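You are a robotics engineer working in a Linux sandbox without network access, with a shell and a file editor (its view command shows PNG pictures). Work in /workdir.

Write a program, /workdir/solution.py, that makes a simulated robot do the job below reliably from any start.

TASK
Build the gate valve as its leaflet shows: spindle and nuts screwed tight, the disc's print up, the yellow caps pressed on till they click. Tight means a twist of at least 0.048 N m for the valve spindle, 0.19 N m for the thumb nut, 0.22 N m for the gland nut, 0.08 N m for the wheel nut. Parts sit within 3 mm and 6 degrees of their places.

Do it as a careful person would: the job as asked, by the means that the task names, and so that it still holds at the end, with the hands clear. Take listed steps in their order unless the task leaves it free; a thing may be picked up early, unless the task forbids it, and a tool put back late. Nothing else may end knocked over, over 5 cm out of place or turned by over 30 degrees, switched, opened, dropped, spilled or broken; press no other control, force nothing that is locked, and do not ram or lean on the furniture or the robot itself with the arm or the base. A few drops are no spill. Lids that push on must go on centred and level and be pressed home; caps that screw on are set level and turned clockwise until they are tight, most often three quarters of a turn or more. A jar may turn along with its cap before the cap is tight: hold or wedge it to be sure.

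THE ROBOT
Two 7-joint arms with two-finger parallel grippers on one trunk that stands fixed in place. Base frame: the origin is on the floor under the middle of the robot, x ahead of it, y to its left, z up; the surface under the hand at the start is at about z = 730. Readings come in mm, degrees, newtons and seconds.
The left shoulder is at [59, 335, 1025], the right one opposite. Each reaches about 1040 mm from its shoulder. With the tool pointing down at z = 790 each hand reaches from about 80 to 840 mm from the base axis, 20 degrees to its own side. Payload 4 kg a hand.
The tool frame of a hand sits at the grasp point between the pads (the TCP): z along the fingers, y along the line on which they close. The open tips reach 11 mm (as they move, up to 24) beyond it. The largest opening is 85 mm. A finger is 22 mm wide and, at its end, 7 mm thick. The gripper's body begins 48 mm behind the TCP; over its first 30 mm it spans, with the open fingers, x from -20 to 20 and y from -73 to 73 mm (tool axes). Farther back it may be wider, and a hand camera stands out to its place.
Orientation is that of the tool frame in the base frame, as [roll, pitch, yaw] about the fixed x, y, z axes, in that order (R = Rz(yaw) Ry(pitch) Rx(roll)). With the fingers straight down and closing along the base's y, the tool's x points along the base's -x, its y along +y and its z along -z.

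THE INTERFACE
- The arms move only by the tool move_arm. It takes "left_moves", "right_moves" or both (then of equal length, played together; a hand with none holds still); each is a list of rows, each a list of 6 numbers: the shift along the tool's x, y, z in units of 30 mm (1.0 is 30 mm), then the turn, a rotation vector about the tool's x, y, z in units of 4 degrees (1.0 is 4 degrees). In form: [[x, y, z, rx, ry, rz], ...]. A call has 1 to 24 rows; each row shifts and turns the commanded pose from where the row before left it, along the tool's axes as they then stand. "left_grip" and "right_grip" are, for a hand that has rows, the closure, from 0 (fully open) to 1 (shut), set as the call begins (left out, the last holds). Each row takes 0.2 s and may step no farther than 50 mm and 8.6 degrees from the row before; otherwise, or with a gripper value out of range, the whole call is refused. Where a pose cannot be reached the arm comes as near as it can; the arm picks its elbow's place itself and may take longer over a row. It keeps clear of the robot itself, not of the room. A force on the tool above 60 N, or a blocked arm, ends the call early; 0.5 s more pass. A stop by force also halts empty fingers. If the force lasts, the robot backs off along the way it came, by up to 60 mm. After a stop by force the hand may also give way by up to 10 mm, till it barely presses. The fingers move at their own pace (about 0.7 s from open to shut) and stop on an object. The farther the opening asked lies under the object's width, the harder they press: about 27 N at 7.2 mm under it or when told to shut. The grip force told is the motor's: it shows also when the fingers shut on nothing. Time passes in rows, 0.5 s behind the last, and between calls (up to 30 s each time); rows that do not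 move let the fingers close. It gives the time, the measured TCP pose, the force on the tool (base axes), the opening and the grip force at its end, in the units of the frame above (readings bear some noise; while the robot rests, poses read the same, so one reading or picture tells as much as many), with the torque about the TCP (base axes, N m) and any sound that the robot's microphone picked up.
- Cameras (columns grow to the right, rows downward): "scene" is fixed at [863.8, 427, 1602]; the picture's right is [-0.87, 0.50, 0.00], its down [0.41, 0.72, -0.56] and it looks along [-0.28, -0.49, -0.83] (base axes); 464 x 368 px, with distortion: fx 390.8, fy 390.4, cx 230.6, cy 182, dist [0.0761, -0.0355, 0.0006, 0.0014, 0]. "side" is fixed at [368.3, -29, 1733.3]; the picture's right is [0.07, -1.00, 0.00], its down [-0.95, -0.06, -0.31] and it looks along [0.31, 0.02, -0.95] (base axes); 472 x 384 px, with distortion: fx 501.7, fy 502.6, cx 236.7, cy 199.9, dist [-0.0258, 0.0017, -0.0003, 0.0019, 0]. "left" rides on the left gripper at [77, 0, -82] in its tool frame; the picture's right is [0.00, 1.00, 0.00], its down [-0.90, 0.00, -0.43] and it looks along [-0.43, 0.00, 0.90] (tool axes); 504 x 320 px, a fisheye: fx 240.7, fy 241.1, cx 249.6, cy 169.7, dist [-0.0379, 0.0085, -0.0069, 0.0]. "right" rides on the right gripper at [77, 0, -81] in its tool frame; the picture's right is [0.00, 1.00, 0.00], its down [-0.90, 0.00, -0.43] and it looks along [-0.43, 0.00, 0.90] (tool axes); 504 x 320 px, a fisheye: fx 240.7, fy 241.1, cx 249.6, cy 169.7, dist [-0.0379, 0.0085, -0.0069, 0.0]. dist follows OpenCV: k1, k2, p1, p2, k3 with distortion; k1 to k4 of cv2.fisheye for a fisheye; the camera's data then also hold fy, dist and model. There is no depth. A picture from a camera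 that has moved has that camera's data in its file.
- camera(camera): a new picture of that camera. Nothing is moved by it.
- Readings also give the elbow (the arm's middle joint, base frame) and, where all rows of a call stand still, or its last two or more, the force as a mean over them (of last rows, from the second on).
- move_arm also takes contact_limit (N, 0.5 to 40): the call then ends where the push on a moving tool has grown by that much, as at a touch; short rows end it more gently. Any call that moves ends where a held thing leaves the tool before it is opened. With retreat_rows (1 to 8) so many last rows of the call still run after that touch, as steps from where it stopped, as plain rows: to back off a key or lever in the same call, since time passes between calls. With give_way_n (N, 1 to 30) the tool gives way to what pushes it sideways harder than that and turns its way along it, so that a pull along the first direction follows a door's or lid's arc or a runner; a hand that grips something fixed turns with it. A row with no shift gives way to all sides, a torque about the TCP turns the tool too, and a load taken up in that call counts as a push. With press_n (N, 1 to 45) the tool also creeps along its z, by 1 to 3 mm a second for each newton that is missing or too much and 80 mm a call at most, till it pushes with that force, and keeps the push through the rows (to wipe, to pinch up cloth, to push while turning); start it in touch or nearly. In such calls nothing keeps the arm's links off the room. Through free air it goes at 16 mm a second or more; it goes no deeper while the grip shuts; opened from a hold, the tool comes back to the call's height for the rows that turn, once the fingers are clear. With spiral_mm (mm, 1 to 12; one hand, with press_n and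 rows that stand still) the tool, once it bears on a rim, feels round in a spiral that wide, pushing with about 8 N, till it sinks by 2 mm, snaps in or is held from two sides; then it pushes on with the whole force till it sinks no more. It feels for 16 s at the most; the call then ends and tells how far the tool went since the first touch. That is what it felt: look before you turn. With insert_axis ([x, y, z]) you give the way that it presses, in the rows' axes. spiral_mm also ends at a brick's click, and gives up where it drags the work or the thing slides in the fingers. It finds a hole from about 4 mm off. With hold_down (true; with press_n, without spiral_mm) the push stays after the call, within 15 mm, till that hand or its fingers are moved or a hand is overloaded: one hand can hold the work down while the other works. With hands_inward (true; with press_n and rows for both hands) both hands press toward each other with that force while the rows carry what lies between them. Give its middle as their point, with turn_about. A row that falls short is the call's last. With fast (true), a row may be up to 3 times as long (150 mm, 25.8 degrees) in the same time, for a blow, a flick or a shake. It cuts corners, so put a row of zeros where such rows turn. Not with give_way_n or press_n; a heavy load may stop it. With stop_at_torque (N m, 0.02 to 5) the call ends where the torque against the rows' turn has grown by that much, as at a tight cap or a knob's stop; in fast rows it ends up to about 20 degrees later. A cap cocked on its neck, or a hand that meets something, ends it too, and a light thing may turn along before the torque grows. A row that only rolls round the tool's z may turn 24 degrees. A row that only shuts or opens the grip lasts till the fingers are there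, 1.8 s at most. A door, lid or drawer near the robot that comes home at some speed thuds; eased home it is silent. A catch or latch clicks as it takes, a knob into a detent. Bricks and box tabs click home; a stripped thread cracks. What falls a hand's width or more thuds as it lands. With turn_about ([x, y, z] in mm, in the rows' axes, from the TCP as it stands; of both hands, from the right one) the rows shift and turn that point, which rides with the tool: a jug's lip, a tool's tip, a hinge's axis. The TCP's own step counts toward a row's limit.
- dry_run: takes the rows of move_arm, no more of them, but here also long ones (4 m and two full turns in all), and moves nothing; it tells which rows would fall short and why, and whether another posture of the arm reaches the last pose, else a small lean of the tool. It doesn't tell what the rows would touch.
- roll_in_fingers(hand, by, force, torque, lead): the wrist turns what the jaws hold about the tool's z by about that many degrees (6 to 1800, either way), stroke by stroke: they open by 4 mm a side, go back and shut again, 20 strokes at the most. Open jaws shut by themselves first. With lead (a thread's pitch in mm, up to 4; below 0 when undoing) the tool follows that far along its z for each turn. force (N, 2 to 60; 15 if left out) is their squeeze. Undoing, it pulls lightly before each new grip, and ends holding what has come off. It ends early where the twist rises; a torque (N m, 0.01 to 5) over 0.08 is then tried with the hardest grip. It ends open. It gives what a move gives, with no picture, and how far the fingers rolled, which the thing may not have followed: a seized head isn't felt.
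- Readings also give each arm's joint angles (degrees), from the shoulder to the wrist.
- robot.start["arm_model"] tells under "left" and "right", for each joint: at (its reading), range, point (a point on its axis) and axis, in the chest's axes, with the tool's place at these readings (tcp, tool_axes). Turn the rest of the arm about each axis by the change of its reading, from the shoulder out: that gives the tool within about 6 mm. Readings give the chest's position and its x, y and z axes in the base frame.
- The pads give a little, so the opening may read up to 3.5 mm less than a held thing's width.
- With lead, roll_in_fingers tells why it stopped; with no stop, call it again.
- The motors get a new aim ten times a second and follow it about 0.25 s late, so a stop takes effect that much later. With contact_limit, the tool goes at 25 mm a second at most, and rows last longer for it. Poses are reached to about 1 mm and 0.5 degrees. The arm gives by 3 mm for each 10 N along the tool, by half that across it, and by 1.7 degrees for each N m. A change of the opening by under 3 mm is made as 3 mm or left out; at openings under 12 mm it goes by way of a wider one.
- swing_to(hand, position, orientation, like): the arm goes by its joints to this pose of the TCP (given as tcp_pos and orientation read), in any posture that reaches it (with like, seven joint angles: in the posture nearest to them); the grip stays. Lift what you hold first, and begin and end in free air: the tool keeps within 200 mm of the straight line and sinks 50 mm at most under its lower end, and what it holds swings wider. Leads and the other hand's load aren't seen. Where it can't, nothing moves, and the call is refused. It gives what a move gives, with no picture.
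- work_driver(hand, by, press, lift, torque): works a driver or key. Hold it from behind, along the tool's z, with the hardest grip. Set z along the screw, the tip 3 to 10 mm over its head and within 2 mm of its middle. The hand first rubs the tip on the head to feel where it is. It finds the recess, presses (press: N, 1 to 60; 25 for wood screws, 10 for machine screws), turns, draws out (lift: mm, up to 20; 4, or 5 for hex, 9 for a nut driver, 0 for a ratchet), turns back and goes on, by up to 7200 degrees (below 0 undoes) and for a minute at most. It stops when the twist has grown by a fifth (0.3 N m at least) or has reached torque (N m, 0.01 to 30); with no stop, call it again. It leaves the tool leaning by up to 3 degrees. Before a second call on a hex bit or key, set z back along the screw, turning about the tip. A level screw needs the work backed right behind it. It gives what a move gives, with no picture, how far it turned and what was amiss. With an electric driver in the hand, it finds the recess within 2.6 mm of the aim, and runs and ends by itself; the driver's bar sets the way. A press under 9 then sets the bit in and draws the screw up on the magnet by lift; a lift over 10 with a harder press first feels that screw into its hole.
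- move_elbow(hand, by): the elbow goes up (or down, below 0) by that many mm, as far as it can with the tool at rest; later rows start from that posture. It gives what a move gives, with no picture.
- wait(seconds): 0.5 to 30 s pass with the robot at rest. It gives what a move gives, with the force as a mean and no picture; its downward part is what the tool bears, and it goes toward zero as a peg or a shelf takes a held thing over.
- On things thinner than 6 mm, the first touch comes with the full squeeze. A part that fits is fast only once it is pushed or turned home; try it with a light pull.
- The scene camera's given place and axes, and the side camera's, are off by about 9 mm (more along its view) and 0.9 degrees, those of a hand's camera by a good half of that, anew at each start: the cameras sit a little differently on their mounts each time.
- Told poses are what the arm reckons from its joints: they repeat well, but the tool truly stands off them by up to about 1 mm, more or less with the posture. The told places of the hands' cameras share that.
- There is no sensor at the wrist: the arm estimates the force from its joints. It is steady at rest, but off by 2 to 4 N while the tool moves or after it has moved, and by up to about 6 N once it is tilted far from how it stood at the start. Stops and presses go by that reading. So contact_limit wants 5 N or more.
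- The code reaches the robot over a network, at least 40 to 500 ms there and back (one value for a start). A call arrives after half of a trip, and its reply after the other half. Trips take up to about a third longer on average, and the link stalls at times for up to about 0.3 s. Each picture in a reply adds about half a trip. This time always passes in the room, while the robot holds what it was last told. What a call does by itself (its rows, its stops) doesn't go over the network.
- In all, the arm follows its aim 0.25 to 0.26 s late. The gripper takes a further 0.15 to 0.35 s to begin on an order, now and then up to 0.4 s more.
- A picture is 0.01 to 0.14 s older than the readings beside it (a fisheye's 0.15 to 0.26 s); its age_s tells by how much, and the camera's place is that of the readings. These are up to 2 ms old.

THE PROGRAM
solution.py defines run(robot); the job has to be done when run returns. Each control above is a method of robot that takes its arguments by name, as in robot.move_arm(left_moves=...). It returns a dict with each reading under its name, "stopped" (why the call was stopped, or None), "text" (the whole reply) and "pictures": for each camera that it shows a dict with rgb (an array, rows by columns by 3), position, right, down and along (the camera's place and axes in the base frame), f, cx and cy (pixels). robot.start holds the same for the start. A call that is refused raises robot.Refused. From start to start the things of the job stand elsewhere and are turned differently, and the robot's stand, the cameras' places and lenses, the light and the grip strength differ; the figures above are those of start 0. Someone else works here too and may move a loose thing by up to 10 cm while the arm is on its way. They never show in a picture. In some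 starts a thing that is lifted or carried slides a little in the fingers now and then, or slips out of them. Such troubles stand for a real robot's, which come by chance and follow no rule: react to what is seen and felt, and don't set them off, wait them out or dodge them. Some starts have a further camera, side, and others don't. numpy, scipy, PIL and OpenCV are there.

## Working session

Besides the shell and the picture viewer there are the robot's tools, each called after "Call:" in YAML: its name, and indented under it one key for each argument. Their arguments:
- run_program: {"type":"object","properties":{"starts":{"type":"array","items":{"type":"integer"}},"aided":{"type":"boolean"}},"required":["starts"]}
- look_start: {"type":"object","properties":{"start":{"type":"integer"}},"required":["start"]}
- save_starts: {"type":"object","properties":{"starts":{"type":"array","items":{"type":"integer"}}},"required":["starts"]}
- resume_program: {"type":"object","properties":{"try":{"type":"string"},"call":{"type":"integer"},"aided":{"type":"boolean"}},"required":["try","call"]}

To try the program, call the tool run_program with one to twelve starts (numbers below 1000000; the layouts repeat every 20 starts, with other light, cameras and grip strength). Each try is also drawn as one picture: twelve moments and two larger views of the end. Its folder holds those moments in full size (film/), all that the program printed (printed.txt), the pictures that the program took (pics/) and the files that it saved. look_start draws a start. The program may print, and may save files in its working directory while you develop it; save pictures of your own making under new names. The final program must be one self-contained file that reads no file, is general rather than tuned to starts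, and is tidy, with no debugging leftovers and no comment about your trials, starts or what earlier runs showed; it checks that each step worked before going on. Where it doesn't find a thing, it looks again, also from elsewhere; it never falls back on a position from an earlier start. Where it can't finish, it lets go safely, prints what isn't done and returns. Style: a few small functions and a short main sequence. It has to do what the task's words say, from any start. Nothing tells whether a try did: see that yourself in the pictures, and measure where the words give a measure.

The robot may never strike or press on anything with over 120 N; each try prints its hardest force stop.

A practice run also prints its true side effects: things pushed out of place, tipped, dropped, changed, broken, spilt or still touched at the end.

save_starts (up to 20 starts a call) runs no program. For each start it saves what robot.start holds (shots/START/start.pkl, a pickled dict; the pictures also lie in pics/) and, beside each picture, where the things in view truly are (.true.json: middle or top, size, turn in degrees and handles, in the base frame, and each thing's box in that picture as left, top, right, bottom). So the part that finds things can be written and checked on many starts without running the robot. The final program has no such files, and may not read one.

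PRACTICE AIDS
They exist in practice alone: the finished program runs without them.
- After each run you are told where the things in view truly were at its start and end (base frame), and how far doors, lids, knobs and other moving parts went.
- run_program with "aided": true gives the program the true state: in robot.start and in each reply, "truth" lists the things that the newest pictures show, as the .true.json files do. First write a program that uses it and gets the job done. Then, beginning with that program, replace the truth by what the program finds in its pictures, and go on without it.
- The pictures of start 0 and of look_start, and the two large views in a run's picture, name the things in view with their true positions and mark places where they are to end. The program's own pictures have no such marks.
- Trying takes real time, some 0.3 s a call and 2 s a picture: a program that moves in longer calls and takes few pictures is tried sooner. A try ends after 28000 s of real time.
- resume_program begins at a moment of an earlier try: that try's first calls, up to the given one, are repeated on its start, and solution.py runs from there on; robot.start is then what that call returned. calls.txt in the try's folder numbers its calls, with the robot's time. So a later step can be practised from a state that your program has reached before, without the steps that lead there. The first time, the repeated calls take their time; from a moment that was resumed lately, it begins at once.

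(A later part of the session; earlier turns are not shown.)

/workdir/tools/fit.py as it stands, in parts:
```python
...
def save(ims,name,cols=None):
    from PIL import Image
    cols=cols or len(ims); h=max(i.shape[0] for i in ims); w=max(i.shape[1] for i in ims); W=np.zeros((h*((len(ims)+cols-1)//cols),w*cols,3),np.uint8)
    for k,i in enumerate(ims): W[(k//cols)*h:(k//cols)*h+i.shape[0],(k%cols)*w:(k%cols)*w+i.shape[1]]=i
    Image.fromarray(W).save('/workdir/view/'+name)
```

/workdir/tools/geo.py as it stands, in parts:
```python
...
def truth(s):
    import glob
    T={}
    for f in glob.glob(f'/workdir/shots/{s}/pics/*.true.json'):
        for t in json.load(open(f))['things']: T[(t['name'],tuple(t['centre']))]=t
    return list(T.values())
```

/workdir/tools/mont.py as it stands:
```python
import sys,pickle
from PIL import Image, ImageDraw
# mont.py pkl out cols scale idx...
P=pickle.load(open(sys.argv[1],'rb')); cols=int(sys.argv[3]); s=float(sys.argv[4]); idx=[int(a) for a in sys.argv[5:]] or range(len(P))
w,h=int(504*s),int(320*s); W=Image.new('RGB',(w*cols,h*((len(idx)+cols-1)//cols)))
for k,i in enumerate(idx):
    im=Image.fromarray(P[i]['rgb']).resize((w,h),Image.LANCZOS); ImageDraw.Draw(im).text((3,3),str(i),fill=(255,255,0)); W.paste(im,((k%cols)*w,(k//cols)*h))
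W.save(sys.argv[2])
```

View /workdir/start0/pics/000_side.png

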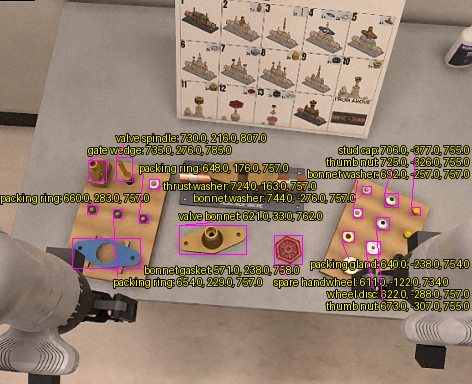

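```bash
cd /workdir; ls view; python3 tools/mont.py runs/012_start5/cal.pkl view/m.png 3 1; python3 - <<'E'
import pickle,numpy as np
for s in range(20):
    d=pickle.load(open(f'shots/{s}/start.pkl','rb'))
    print(s,d['left_tcp_pos'],d['left_orientation'][2],np.round(d['left_joint angles']).astype(int),d['right_tcp_pos'],d['right_orientation'][2],np.round(d['right_joint angles']).astype(int),list(d['pictures']),d['chest position'])
print(d['arm_model'])
E
```

```text
a.png
b.png
leaflet.png
s0_left.png
s0_right.png
s0_scene.png
s0_side.png
scenes0.png
scenes1.png
0 [429.7, 164.8, 1086.4] -179.9 [-10  18 -47  83  14  84 143] [485.5, -243.8, 1056.0] 180.0 [-29  31 -68  82  29  85 142] ['scene', 'right', 'left', 'side'] [0.0, 0.2, 1024.9]
1 [427.8, 168.9, 1122.4] -180.0 [  1  14 -30  78   7  90 149] [442.3, -126.3, 1070.1] 180.0 [  2  21 -38  81  13  83 140] ['scene', 'right', 'left', 'side'] [0.0, 0.1, 1024.8]
2 [483.3, 247.9, 1058.3] -180.0 [-12  20 -33  83  11  80 159] [514.1, -176.8, 1033.0] 179.8 [ -8  31 -45  77  22  81 143] ['scene', 'right', 'left', 'side'] [-0.1, -0.0, 1024.7]
3 [424.1, 176.1, 1126.2] 179.9 [  2  13 -28  78   6  90 151] [494.3, -227.5, 1048.6] 180.0 [-25  32 -65  81  29  85 141] ['scene', 'right', 'left', 'side'] [0.0, 0.1, 1024.8]
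4 [433.6, 152.7, 1120.4] -180.0 [ -1  17 -38  76  10  90 145] [412.6, -203.3, 1089.4] 179.9 [-32  22 -75  88  22  86 137] ['scene', 'right', 'left', 'side'] [0.1, 0.1, 1024.8]
5 [435.2, 148.2, 1049.1] 180.0 [ -2  19 -38  87  12  78 142] [479.0, -256.1, 1023.1] 180.0 [-32  32 -67  88  29  80 142] ['scene', 'right', 'left', 'side'] [0.1, 0.1, 1024.7]
6 [428.8, 165.8, 1075.9] 179.9 [-10  18 -47  85  14  82 143] [490.0, -235.3, 1036.2] 179.9 [-28  34 -69  84  32  84 139] ['scene', 'right', 'left', 'side'] [-0.0, 0.0, 1024.9]
7 [419.1, 188.8, 1074.8] 180.0 [-13  15 -45  88  11  81 148] [430.0, -163.2, 1122.3] 180.0 [ -1  16 -35  77   9  90 147] ['scene', 'right', 'left', 'side'] [-0.1, -0.1, 1024.8]
8 [423.8, 176.8, 1118.4] -180.0 [-10  16 -44  80  11  89 146] [319.8, -559.8, 1059.1] 180.0 [ -40    6    2   98    0   76 -138] ['scene', 'right', 'left', 'side'] [-0.2, 0.1, 1024.8]
9 [432.7, 158.4, 1122.2] -180.0 [  3  15 -30  77   8  90 148] [423.4, -179.4, 1126.4] -180.0 [-15  17 -52  78  13  91 144] ['scene', 'right', 'left', 'side'] [-0.0, 0.1, 1025.0]
10 [396.4, 233.4, 1113.1] -180.0 [  0   6 -18  88   2  86 162] [436.5, -144.4, 1050.9] -180.0 [ -2  20 -39  86  13  78 142] ['scene', 'right', 'left', 'side'] [0.2, -0.2, 1024.8]
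11 [490.2, 234.7, 1040.0] 179.9 [ -5  21 -25  84   9  77 160] [418.2, -191.2, 1093.2] 180.0 [-15  15 -46  86  10  84 148] ['scene', 'right', 'left', 'side'] [0.1, -0.1, 1024.9]
12 [408.2, 211.1, 1097.2] 179.7 [-35  22 -77  87  22  88 138] [434.8, -150.3, 1090.0] 180.0 [ -1  18 -37  81  11  85 144] ['scene', 'right', 'left', 'side'] [-0.2, -0.2, 1025.0]
13 [407.9, 212.9, 1107.3] -180.0 [-24  13 -53  86  10  86 151] [417.8, -192.4, 1111.4] 180.0 [-17  15 -50  83  12  88 147] ['scene', 'right', 'left', 'side'] [0.1, 0.0, 1024.7]
14 [410.2, 206.8, 1128.1] -180.0 [-23  14 -55  82  11  90 149] [494.2, -226.3, 1025.4] -180.0 [-22  30 -56  84  25  79 144] ['scene', 'right', 'left', 'side'] [0.2, -0.0, 1024.7]
15 [493.8, 226.1, 1048.2] 179.9 [-10  23 -36  82  14  80 154] [512.7, -181.4, 1027.3] 179.9 [ -8  30 -45  78  21  80 144] ['scene', 'right', 'left', 'side'] [0.1, -0.0, 1024.8]
16 [423.3, 179.0, 1089.5] 179.9 [  2  13 -26  85   6  83 152] [443.2, -121.7, 1061.6] -180.0 [  2  22 -39  82  14  81 139] ['scene', 'right', 'left', 'side'] [-0.1, 0.2, 1024.7]
17 [409.3, 208.4, 1096.7] 179.9 [ -3   9 -27  88   4  84 156] [510.3, -185.9, 1022.8] 180.0 [-11  31 -48  80  23  80 143] ['scene', 'right', 'left', 'side'] [-0.1, -0.1, 1024.8]
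18 [399.1, 228.5, 1123.4] -180.0 [  1   6 -17  86   2  88 162] [505.8, -199.3, 1031.2] -180.0 [-15  31 -53  80  25  81 142] ['scene', 'right', 'left', 'side'] [-0.1, 0.0, 1024.9]
19 [498.5, 215.7, 1036.4] 179.9 [-15  27 -46  82  20  79 148] [429.3, -165.1, 1125.0] 180.0 [ -1  15 -34  77   8  90 148] ['scene', 'right', 'left', 'side'] [-0.0, -0.1, 1024.9]
{'left': {'at': [-14.69, 26.97, -46.13, 81.82, 19.48, 79.3, 148.17], 'range': [[-175.0, 175.0], [-126.0, 126.0], [-175.0, 175.0], [2.0, 145.0], [-175.0, 175.0], [-117.0, 117.0], [-175.0, 175.0]], 'point': [[60.0, 330.0, -128.4], [58.6, 335.2, 0.0], [149.3, 365.6, 187.5], [238.8, 384.5, 377.1], [409.9, 271.0, 340.7], [498.2, 215.9, 321.2], [498.4, 215.7, 153.8]], 'axis': [[0.0, 0.0, -1.0], [-0.2536, 0.9673, 0.0], [0.4387, 0.115, 0.8912], [0.4458, 0.8333, -0.327], [0.8347, -0.5189, -0.1844], [0.5281, 0.8492, 0.0008], [0.0015, 0.0, -1.0]], 'slides': [False, False, False, False, False, False, False], 'tcp': [498.6, 215.7, 11.7], 'tool_axes': [[-1.0, 0.0007, -0.0015], [0.0007, 1.0, 0.0], [0.0015, 0.0, -1.0]]}, 'right': {'at': [-0.59, 15.1, -33.6, 77.01, 8.32, 90.27, 147.93], 'range': [[-175.0, 175.0], [-126.0, 126.0], [-175.0, 175.0], [2.0, 145.0], [-175.0, 175.0], [-117.0, 117.0], [-175.0, 175.0]], 'point': [[60.0, -330.0, -128.4], [59.9, -335.4, 0.0], [114.7, -342.3, 203.1], [166.1, -337.5, 407.1], [339.5, -221.6, 409.2], [429.2, -165.2, 409.8], [429.2, -165.1, 242.4]], 'axis': [[0.0, 0.0, 1.0], [0.0102, 0.9999, 0.0], [-0.2605, 0.0027, -0.9655], [-0.5257, 0.8383, 0.1442], [-0.8476, -0.5306, -0.0056], [-0.5306, 0.8476, -0.0005], [-0.001, -0.0001, 1.0]], 'slides': [False, False, False, False, False, False, False], 'tcp': [429.4, -165.1, 100.3], 'tool_axes': [[-1.0, 0.0005, -0.001], [0.0005, 1.0, 0.0001], [0.001, 0.0001, -1.0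]]}}
```

View /workdir/view/m.png

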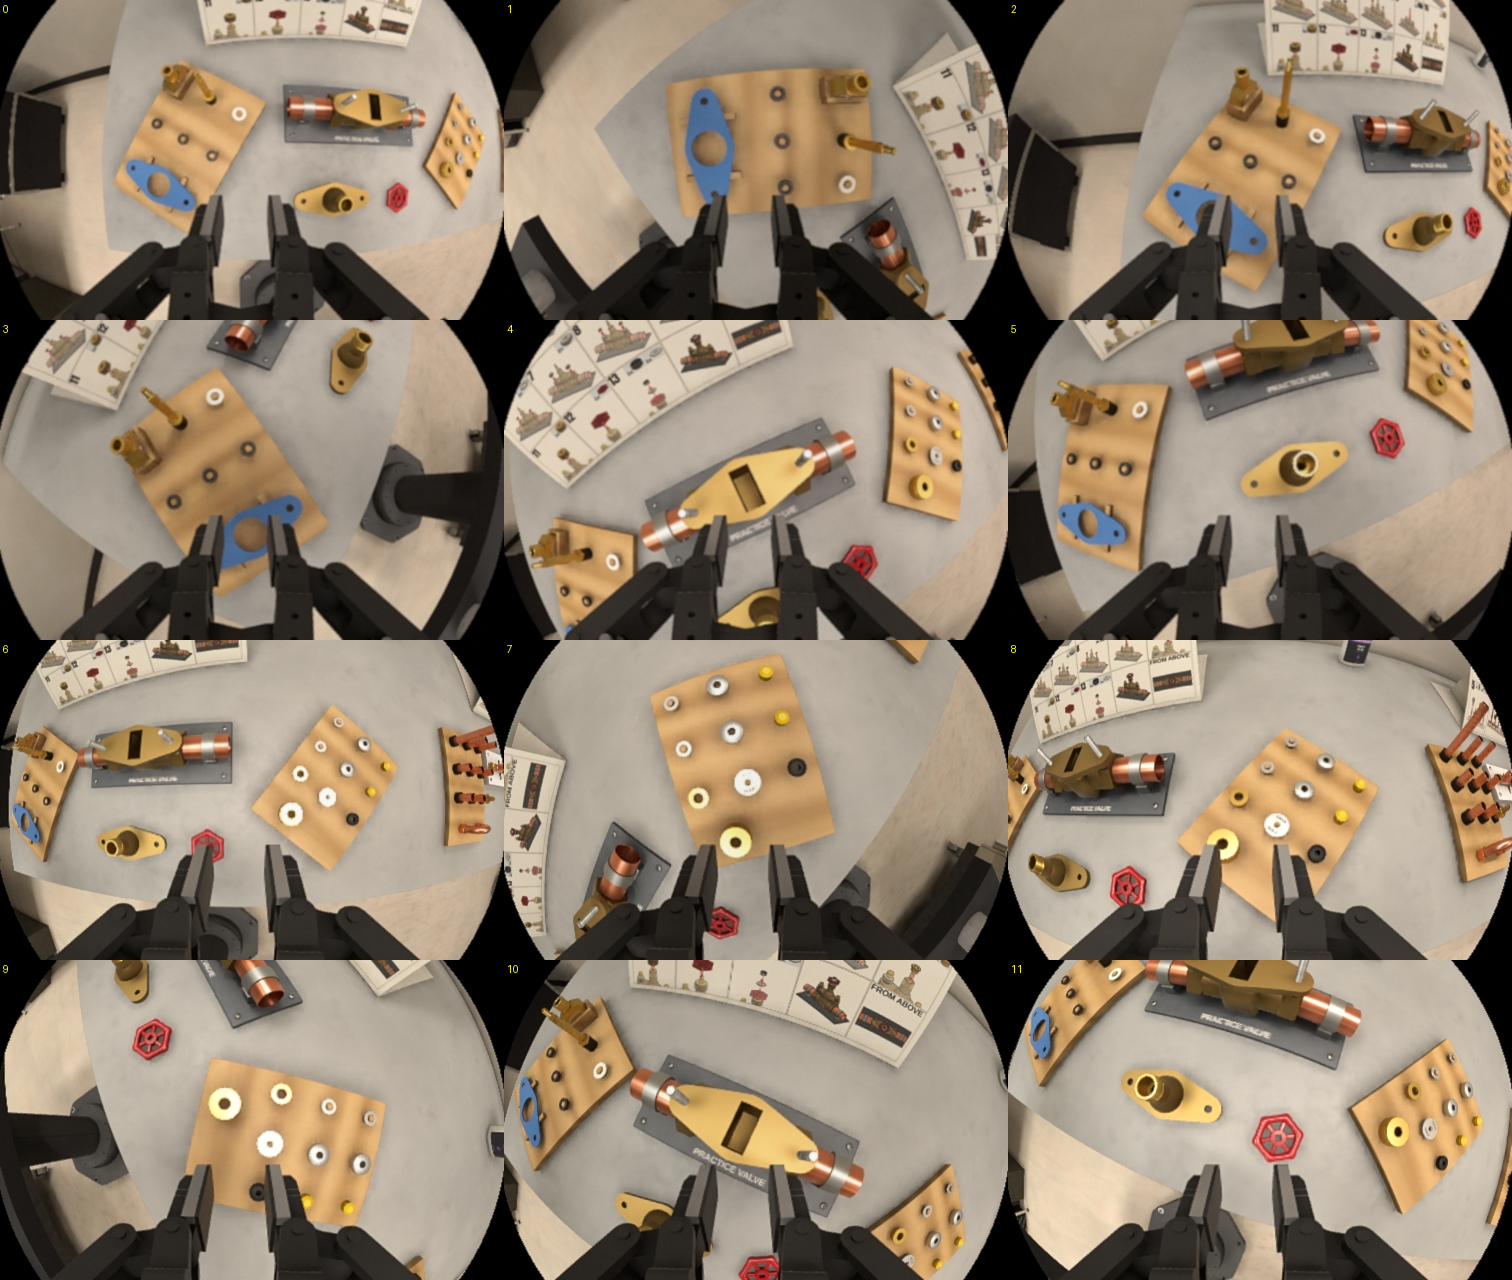

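View /workdir/view/leaflet.png

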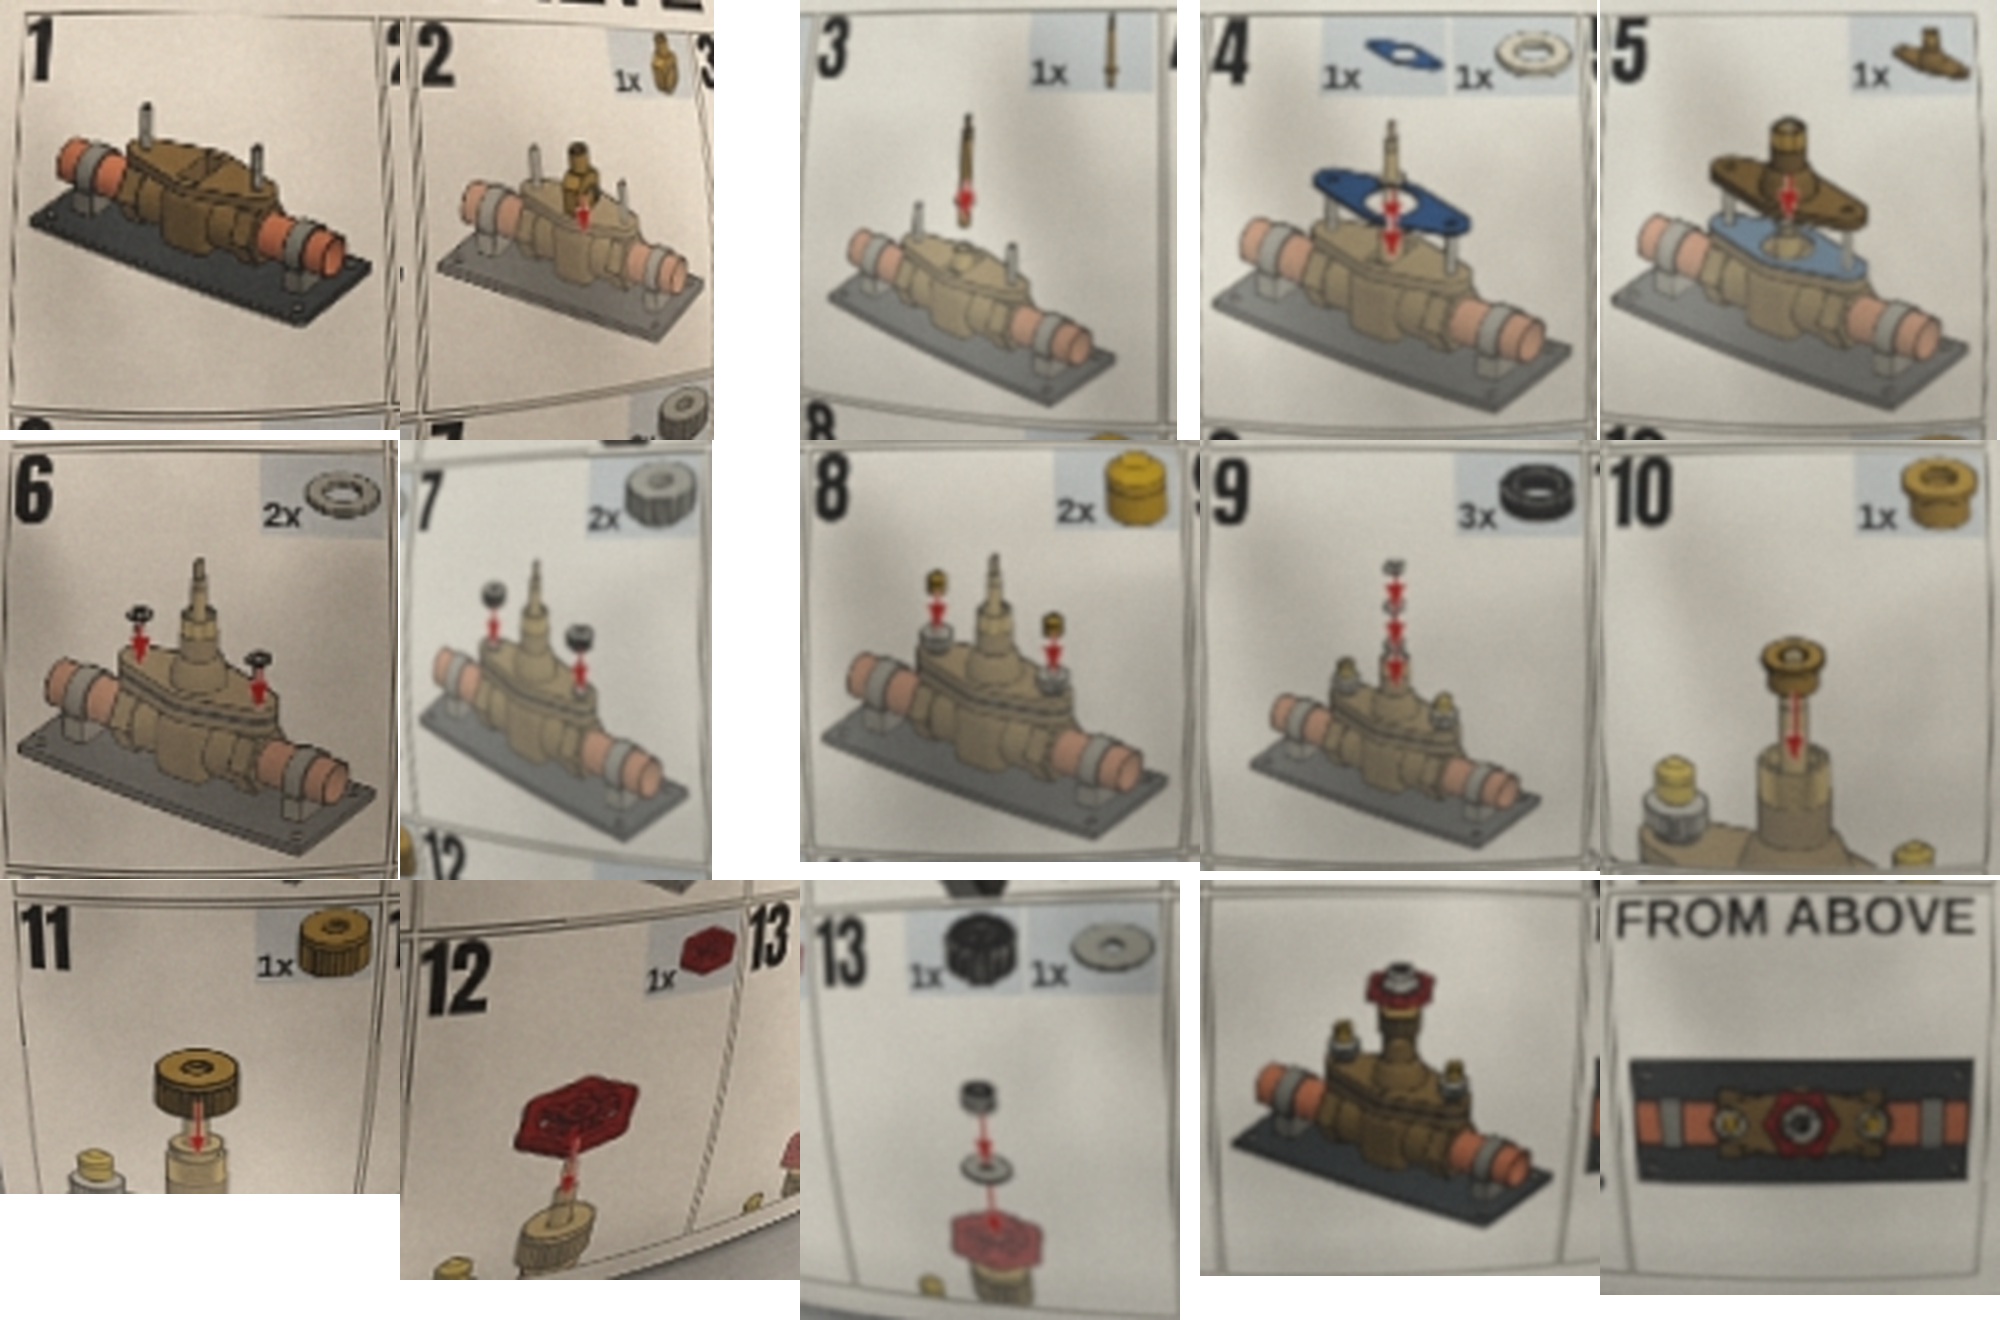

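```bash
cd /workdir; python3 - <<'E'
import pickle,sys
sys.path.insert(0,'tools')
from geo import *
print({k:round(float(v),2) for k,v in pickle.load(open('tools/par2.pkl','rb')).items()})
for s in range(20):
    T=truth(s); print(s,[(t['name'][:9],t['foot_top_z'][0],t['centre'][:2],t['yaw']) for t in T if t['name'] in('valve bonnet','spare handwheel','wheel disc','bonnet gasket')])
from PIL import Image
W=Image.new('RGB',(5*378,4*240))
for s in range(20): W.paste(Image.open(f'shots/{s}/pics/000_left.png').resize((378,240)),((s%5)*378,(s//5)*240))
W.save('view/m.png')
d=pickle.load(open('shots/0/start.pkl','rb')); print({k:v for k,v in d['pictures']['left'].items() if k!='rgb'}); print(d.keys())
E
cat tools/m6.py | head -40
```

```text
{'ax': 571.04, 'ay': 238.55, 'aa': -6.15, 'az': 747.18, 'aX': 74.79, 'aL': 124.46, 'aW': 84.52, 'gR': 29.01, 'gr': 14.94, 'gd': 54.03, 'gh': 20.41, 'gs': 4.28, 'rr': 8.92, 'tr': 10.87, 'bx': 620.87, 'by': -288.58, 'ba': -20.38, 'bz': 747.24, 'bX': 24.81, 'bL': 109.57, 'bW': 79.74, 'dr': 13.82, 'wr': 8.72, 'nr': 12.5, 'nh': 3.86, 'lr': 11.11, 'lh': 5.06, 'Nx': -55.1, 'Ny': 30.1, 'Nz': 768.1, 'Nr': 16.43, 'Nh': 5.66, 'vx': 739.64, 'vy': -20.17, 'va': 0.03, 'vz': 805.54, 'vR': 29.48, 'vr': 15.3, 'vd': 54.65, 'sa': 20.58, 'sb': 9.93, 'pz': 734.47, 'pa': 50.38, 'pb': 131.02, 'ox': 620.4, 'oy': 34.07, 'oa': 14.18, 'oz': 737.29, 'oR': 29.2, 'orr': 15.17, 'od': 54.17, 'oh': 4.22, 'left2': 3.28, 'right2': 4.8, 'left0': 1.0, 'left1': -3.48, 'left3': -0.24, 'left4': -0.33, 'left5': -0.45, 'right0': 0.05, 'right1': 4.12, 'right3': -0.4, 'right4': 0.19, 'right5': 0.09}
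0 [('bonnet ga', 757.0, [571.0, 238.0], -96.0), ('valve bon', 730.0, [621.0, 33.0], -76.0), ('spare han', 730.0, [611.0, -122.0], -49.0), ('wheel dis', 756.0, [622.0, -288.0], -110.0)]
1 [('bonnet ga', 757.0, [590.0, 215.0], -84.0), ('valve bon', 730.0, [592.0, 30.0], -103.0), ('spare han', 730.0, [554.0, -97.0], -79.0), ('wheel dis', 756.0, [647.0, -248.0], -91.0)]
2 [('bonnet ga', 757.0, [584.0, 266.0], -95.0), ('valve bon', 730.0, [589.0, 18.0], -79.0), ('spare han', 730.0, [578.0, -124.0], -96.0), ('wheel dis', 756.0, [624.0, -290.0], -83.0)]
3 [('bonnet ga', 757.0, [610.0, 230.0], -90.0), ('valve bon', 730.0, [616.0, 26.0], -88.0), ('spare han', 730.0, [563.0, -108.0], -68.0), ('wheel dis', 756.0, [676.0, -299.0], -93.0)]
4 [('bonnet ga', 757.0, [578.0, 241.0], -98.0), ('valve bon', 730.0, [590.0, 39.0], -95.0), ('spare han', 730.0, [609.0, -159.0], -88.0), ('wheel dis', 756.0, [643.0, -302.0], -100.0)]
5 [('bonnet ga', 757.0, [624.0, 314.0], -120.0), ('valve bon', 730.0, [595.0, 26.0], -90.0), ('spare han', 730.0, [592.0, -112.0], -62.0), ('wheel dis', 756.0, [669.0, -293.0], -128.0)]
6 [('bonnet ga', 757.0, [603.0, 269.0], -99.0), ('valve bon', 730.0, [586.0, 14.0], -79.0), ('spare han', 730.0, [619.0, -120.0], -57.0), ('wheel dis', 756.0, [637.0, -282.0], -100.0)]
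7 [('bonnet ga', 757.0, [570.0, 233.0], -89.0), ('valve bon', 730.0, [568.0, 44.0], -78.0), ('spare han', 730.0, [575.0, -90.0], -100.0), ('wheel dis', 756.0, [634.0, -283.0], -125.0)]
8 [('bonnet ga', 757.0, [598.0, 225.0], -76.0), ('valve bon', 730.0, [567.0, 19.0], -92.0), ('spare han', 730.0, [566.0, -112.0], -74.0), ('wheel dis', 756.0, [645.0, -280.0], -97.0)]
9 [('bonnet ga', 757.0, [616.0, 231.0], -86.0), ('valve bon', 730.0, [572.0, 24.0], -59.0), ('spare han', 730.0, [610.0, -112.0], -73.0), ('wheel dis', 756.0, [644.0, -255.0], -98.0)]
10 [('bonnet ga', 757.0, [607.0, 238.0], -73.0), ('valve bon', 730.0, [569.0, 50.0], -77.0), ('spare han', 730.0, [577.0, -82.0], -62.0), ('wheel dis', 756.0, [615.0, -278.0], -86.0)]
11 [('bonnet ga', 757.0, [602.0, 275.0], -94.0), ('valve bon', 730.0, [620.0, 39.0], -84.0), ('spare han', 730.0, [558.0, -119.0], -85.0), ('wheel dis', 756.0, [645.0, -259.0], -90.0)]
12 [('bonnet ga', 757.0, [558.0, 249.0], -89.0), ('valve bon', 730.0, [589.0, 64.0], -105.0), ('spare han', 730.0, [597.0, -69.0], -88.0), ('wheel dis', 756.0, [645.0, -287.0], -97.0)]
13 [('bonnet ga', 757.0, [594.0, 209.0], -84.0), ('valve bon', 730.0, [624.0, 26.0], -82.0), ('spare han', 730.0, [604.0, -123.0], -54.0), ('wheel dis', 756.0, [668.0, -294.0], -89.0)]
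14 [('bonnet ga', 757.0, [570.0, 229.0], -86.0), ('valve bon', 730.0, [604.0, 22.0], -78.0), ('spare han', 730.0, [576.0, -123.0], -48.0), ('wheel dis', 756.0, [646.0, -284.0], -106.0)]
15 [('bonnet ga', 757.0, [604.0, 262.0], -91.0), ('valve bon', 730.0, [567.0, 15.0], -95.0), ('spare han', 730.0, [566.0, -121.0], -105.0), ('wheel dis', 756.0, [642.0, -304.0], -80.0)]
16 [('bonnet ga', 757.0, [621.0, 294.0], -107.0), ('valve bon', 730.0, [589.0, 49.0], -103.0), ('spare han', 730.0, [638.0, -98.0], -77.0), ('wheel dis', 756.0, [654.0, -260.0], -91.0)]
17 [('bonnet ga', 757.0, [584.0, 277.0], -109.0), ('valve bon', 730.0, [635.0, 13.0], -86.0), ('spare han', 730.0, [553.0, -103.0], -75.0), ('wheel dis', 756.0, [649.0, -267.0], -89.0)]
18 [('bonnet ga', 757.0, [601.0, 272.0], -108.0), ('valve bon', 730.0, [599.0, 24.0], -78.0), ('spare han', 730.0, [576.0, -103.0], -67.0), ('wheel dis', 756.0, [621.0, -275.0], -78.0)]
19 [('bonnet ga', 757.0, [604.0, 284.0], -101.0), ('valve bon', 730.0, [639.0, 73.0], -85.0), ('spare han', 730.0, [578.0, -90.0], -75.0), ('wheel dis', 756.0, [634.0, -288.0], -76.0)]
{'position': array([ 352.3,  165.1, 1167.6]), 'right': array([-2.8e-03,  1.0e+00, -6.0e-04]), 'down': array([0.9023, 0.0028, 0.431 ]), 'along': array([ 4.310e-01,  7.000e-04, -9.023e-01]), 'f': 240.7, 'cx': 249.6, 'cy': 169.7, 'fy': 241.1, 'dist': array([-0.0379,  0.0085, -0.0069,  0.    ]), 'model': 'fisheye', 'age_s': 0.234}
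dict_keys(['stopped', 'text', 'time_s', 'left_tcp_pos', 'left_orientation', 'left_force', 'left_torque', 'left_gripper_width', 'left_gripper_force', 'left_joint angles', 'left_elbow', 'right_tcp_pos', 'right_orientation', 'right_force', 'right_torque', 'right_gripper_width', 'right_gripper_force', 'right_joint angles', 'right_elbow', 'chest position', 'chest axes', 'pictures', 'arm_model'])
from m3 import *
par=pickle.load(open('par2.pkl','rb'))
tip=lambda w:11+np.sqrt(57.5**2-(w/2-5.7)**2)-44
def fing(p,c):
    w=c['w']; L=[]
    for sg in(1,-1):
        t=tip(w)+p['dz']; y=sg*(w/2+p['dw'])+p['dy']; y2=y+sg*p['th']; a=p['xa']; b=p['xb']
        L+=[line((a,y,t),(b,y,t),10),line((b,y,t),(b,y,t-25),10),line((a,y,t),(a,y2,t),6,.2),line((a,y2,t),(a,y2,t-9),5,.2),line((a,y,t-37.5),(a,y2,t-37.5),4,.3)]
    M=cat(*L); return M[0]@c['R'].T+c['tcp'],M[1]@c['R'].T
for views in (range(0,14),range(14,17),range(18,31),range(31,34)):
    par.update(dz=-3,dw=0,dy=0,th=7,xa=11,xb=-11)
    Fg=[(fing,list(views),1)]
    q,C=solve(P,Fg,par,['dz','dw','dy','th','xa','xb'],rngs=(5,3,2,1.5),verbose=False)
    print(views,{k:round(float(q[k]),2) for k in ['dz','dw','dy','th','xa','xb']})
```

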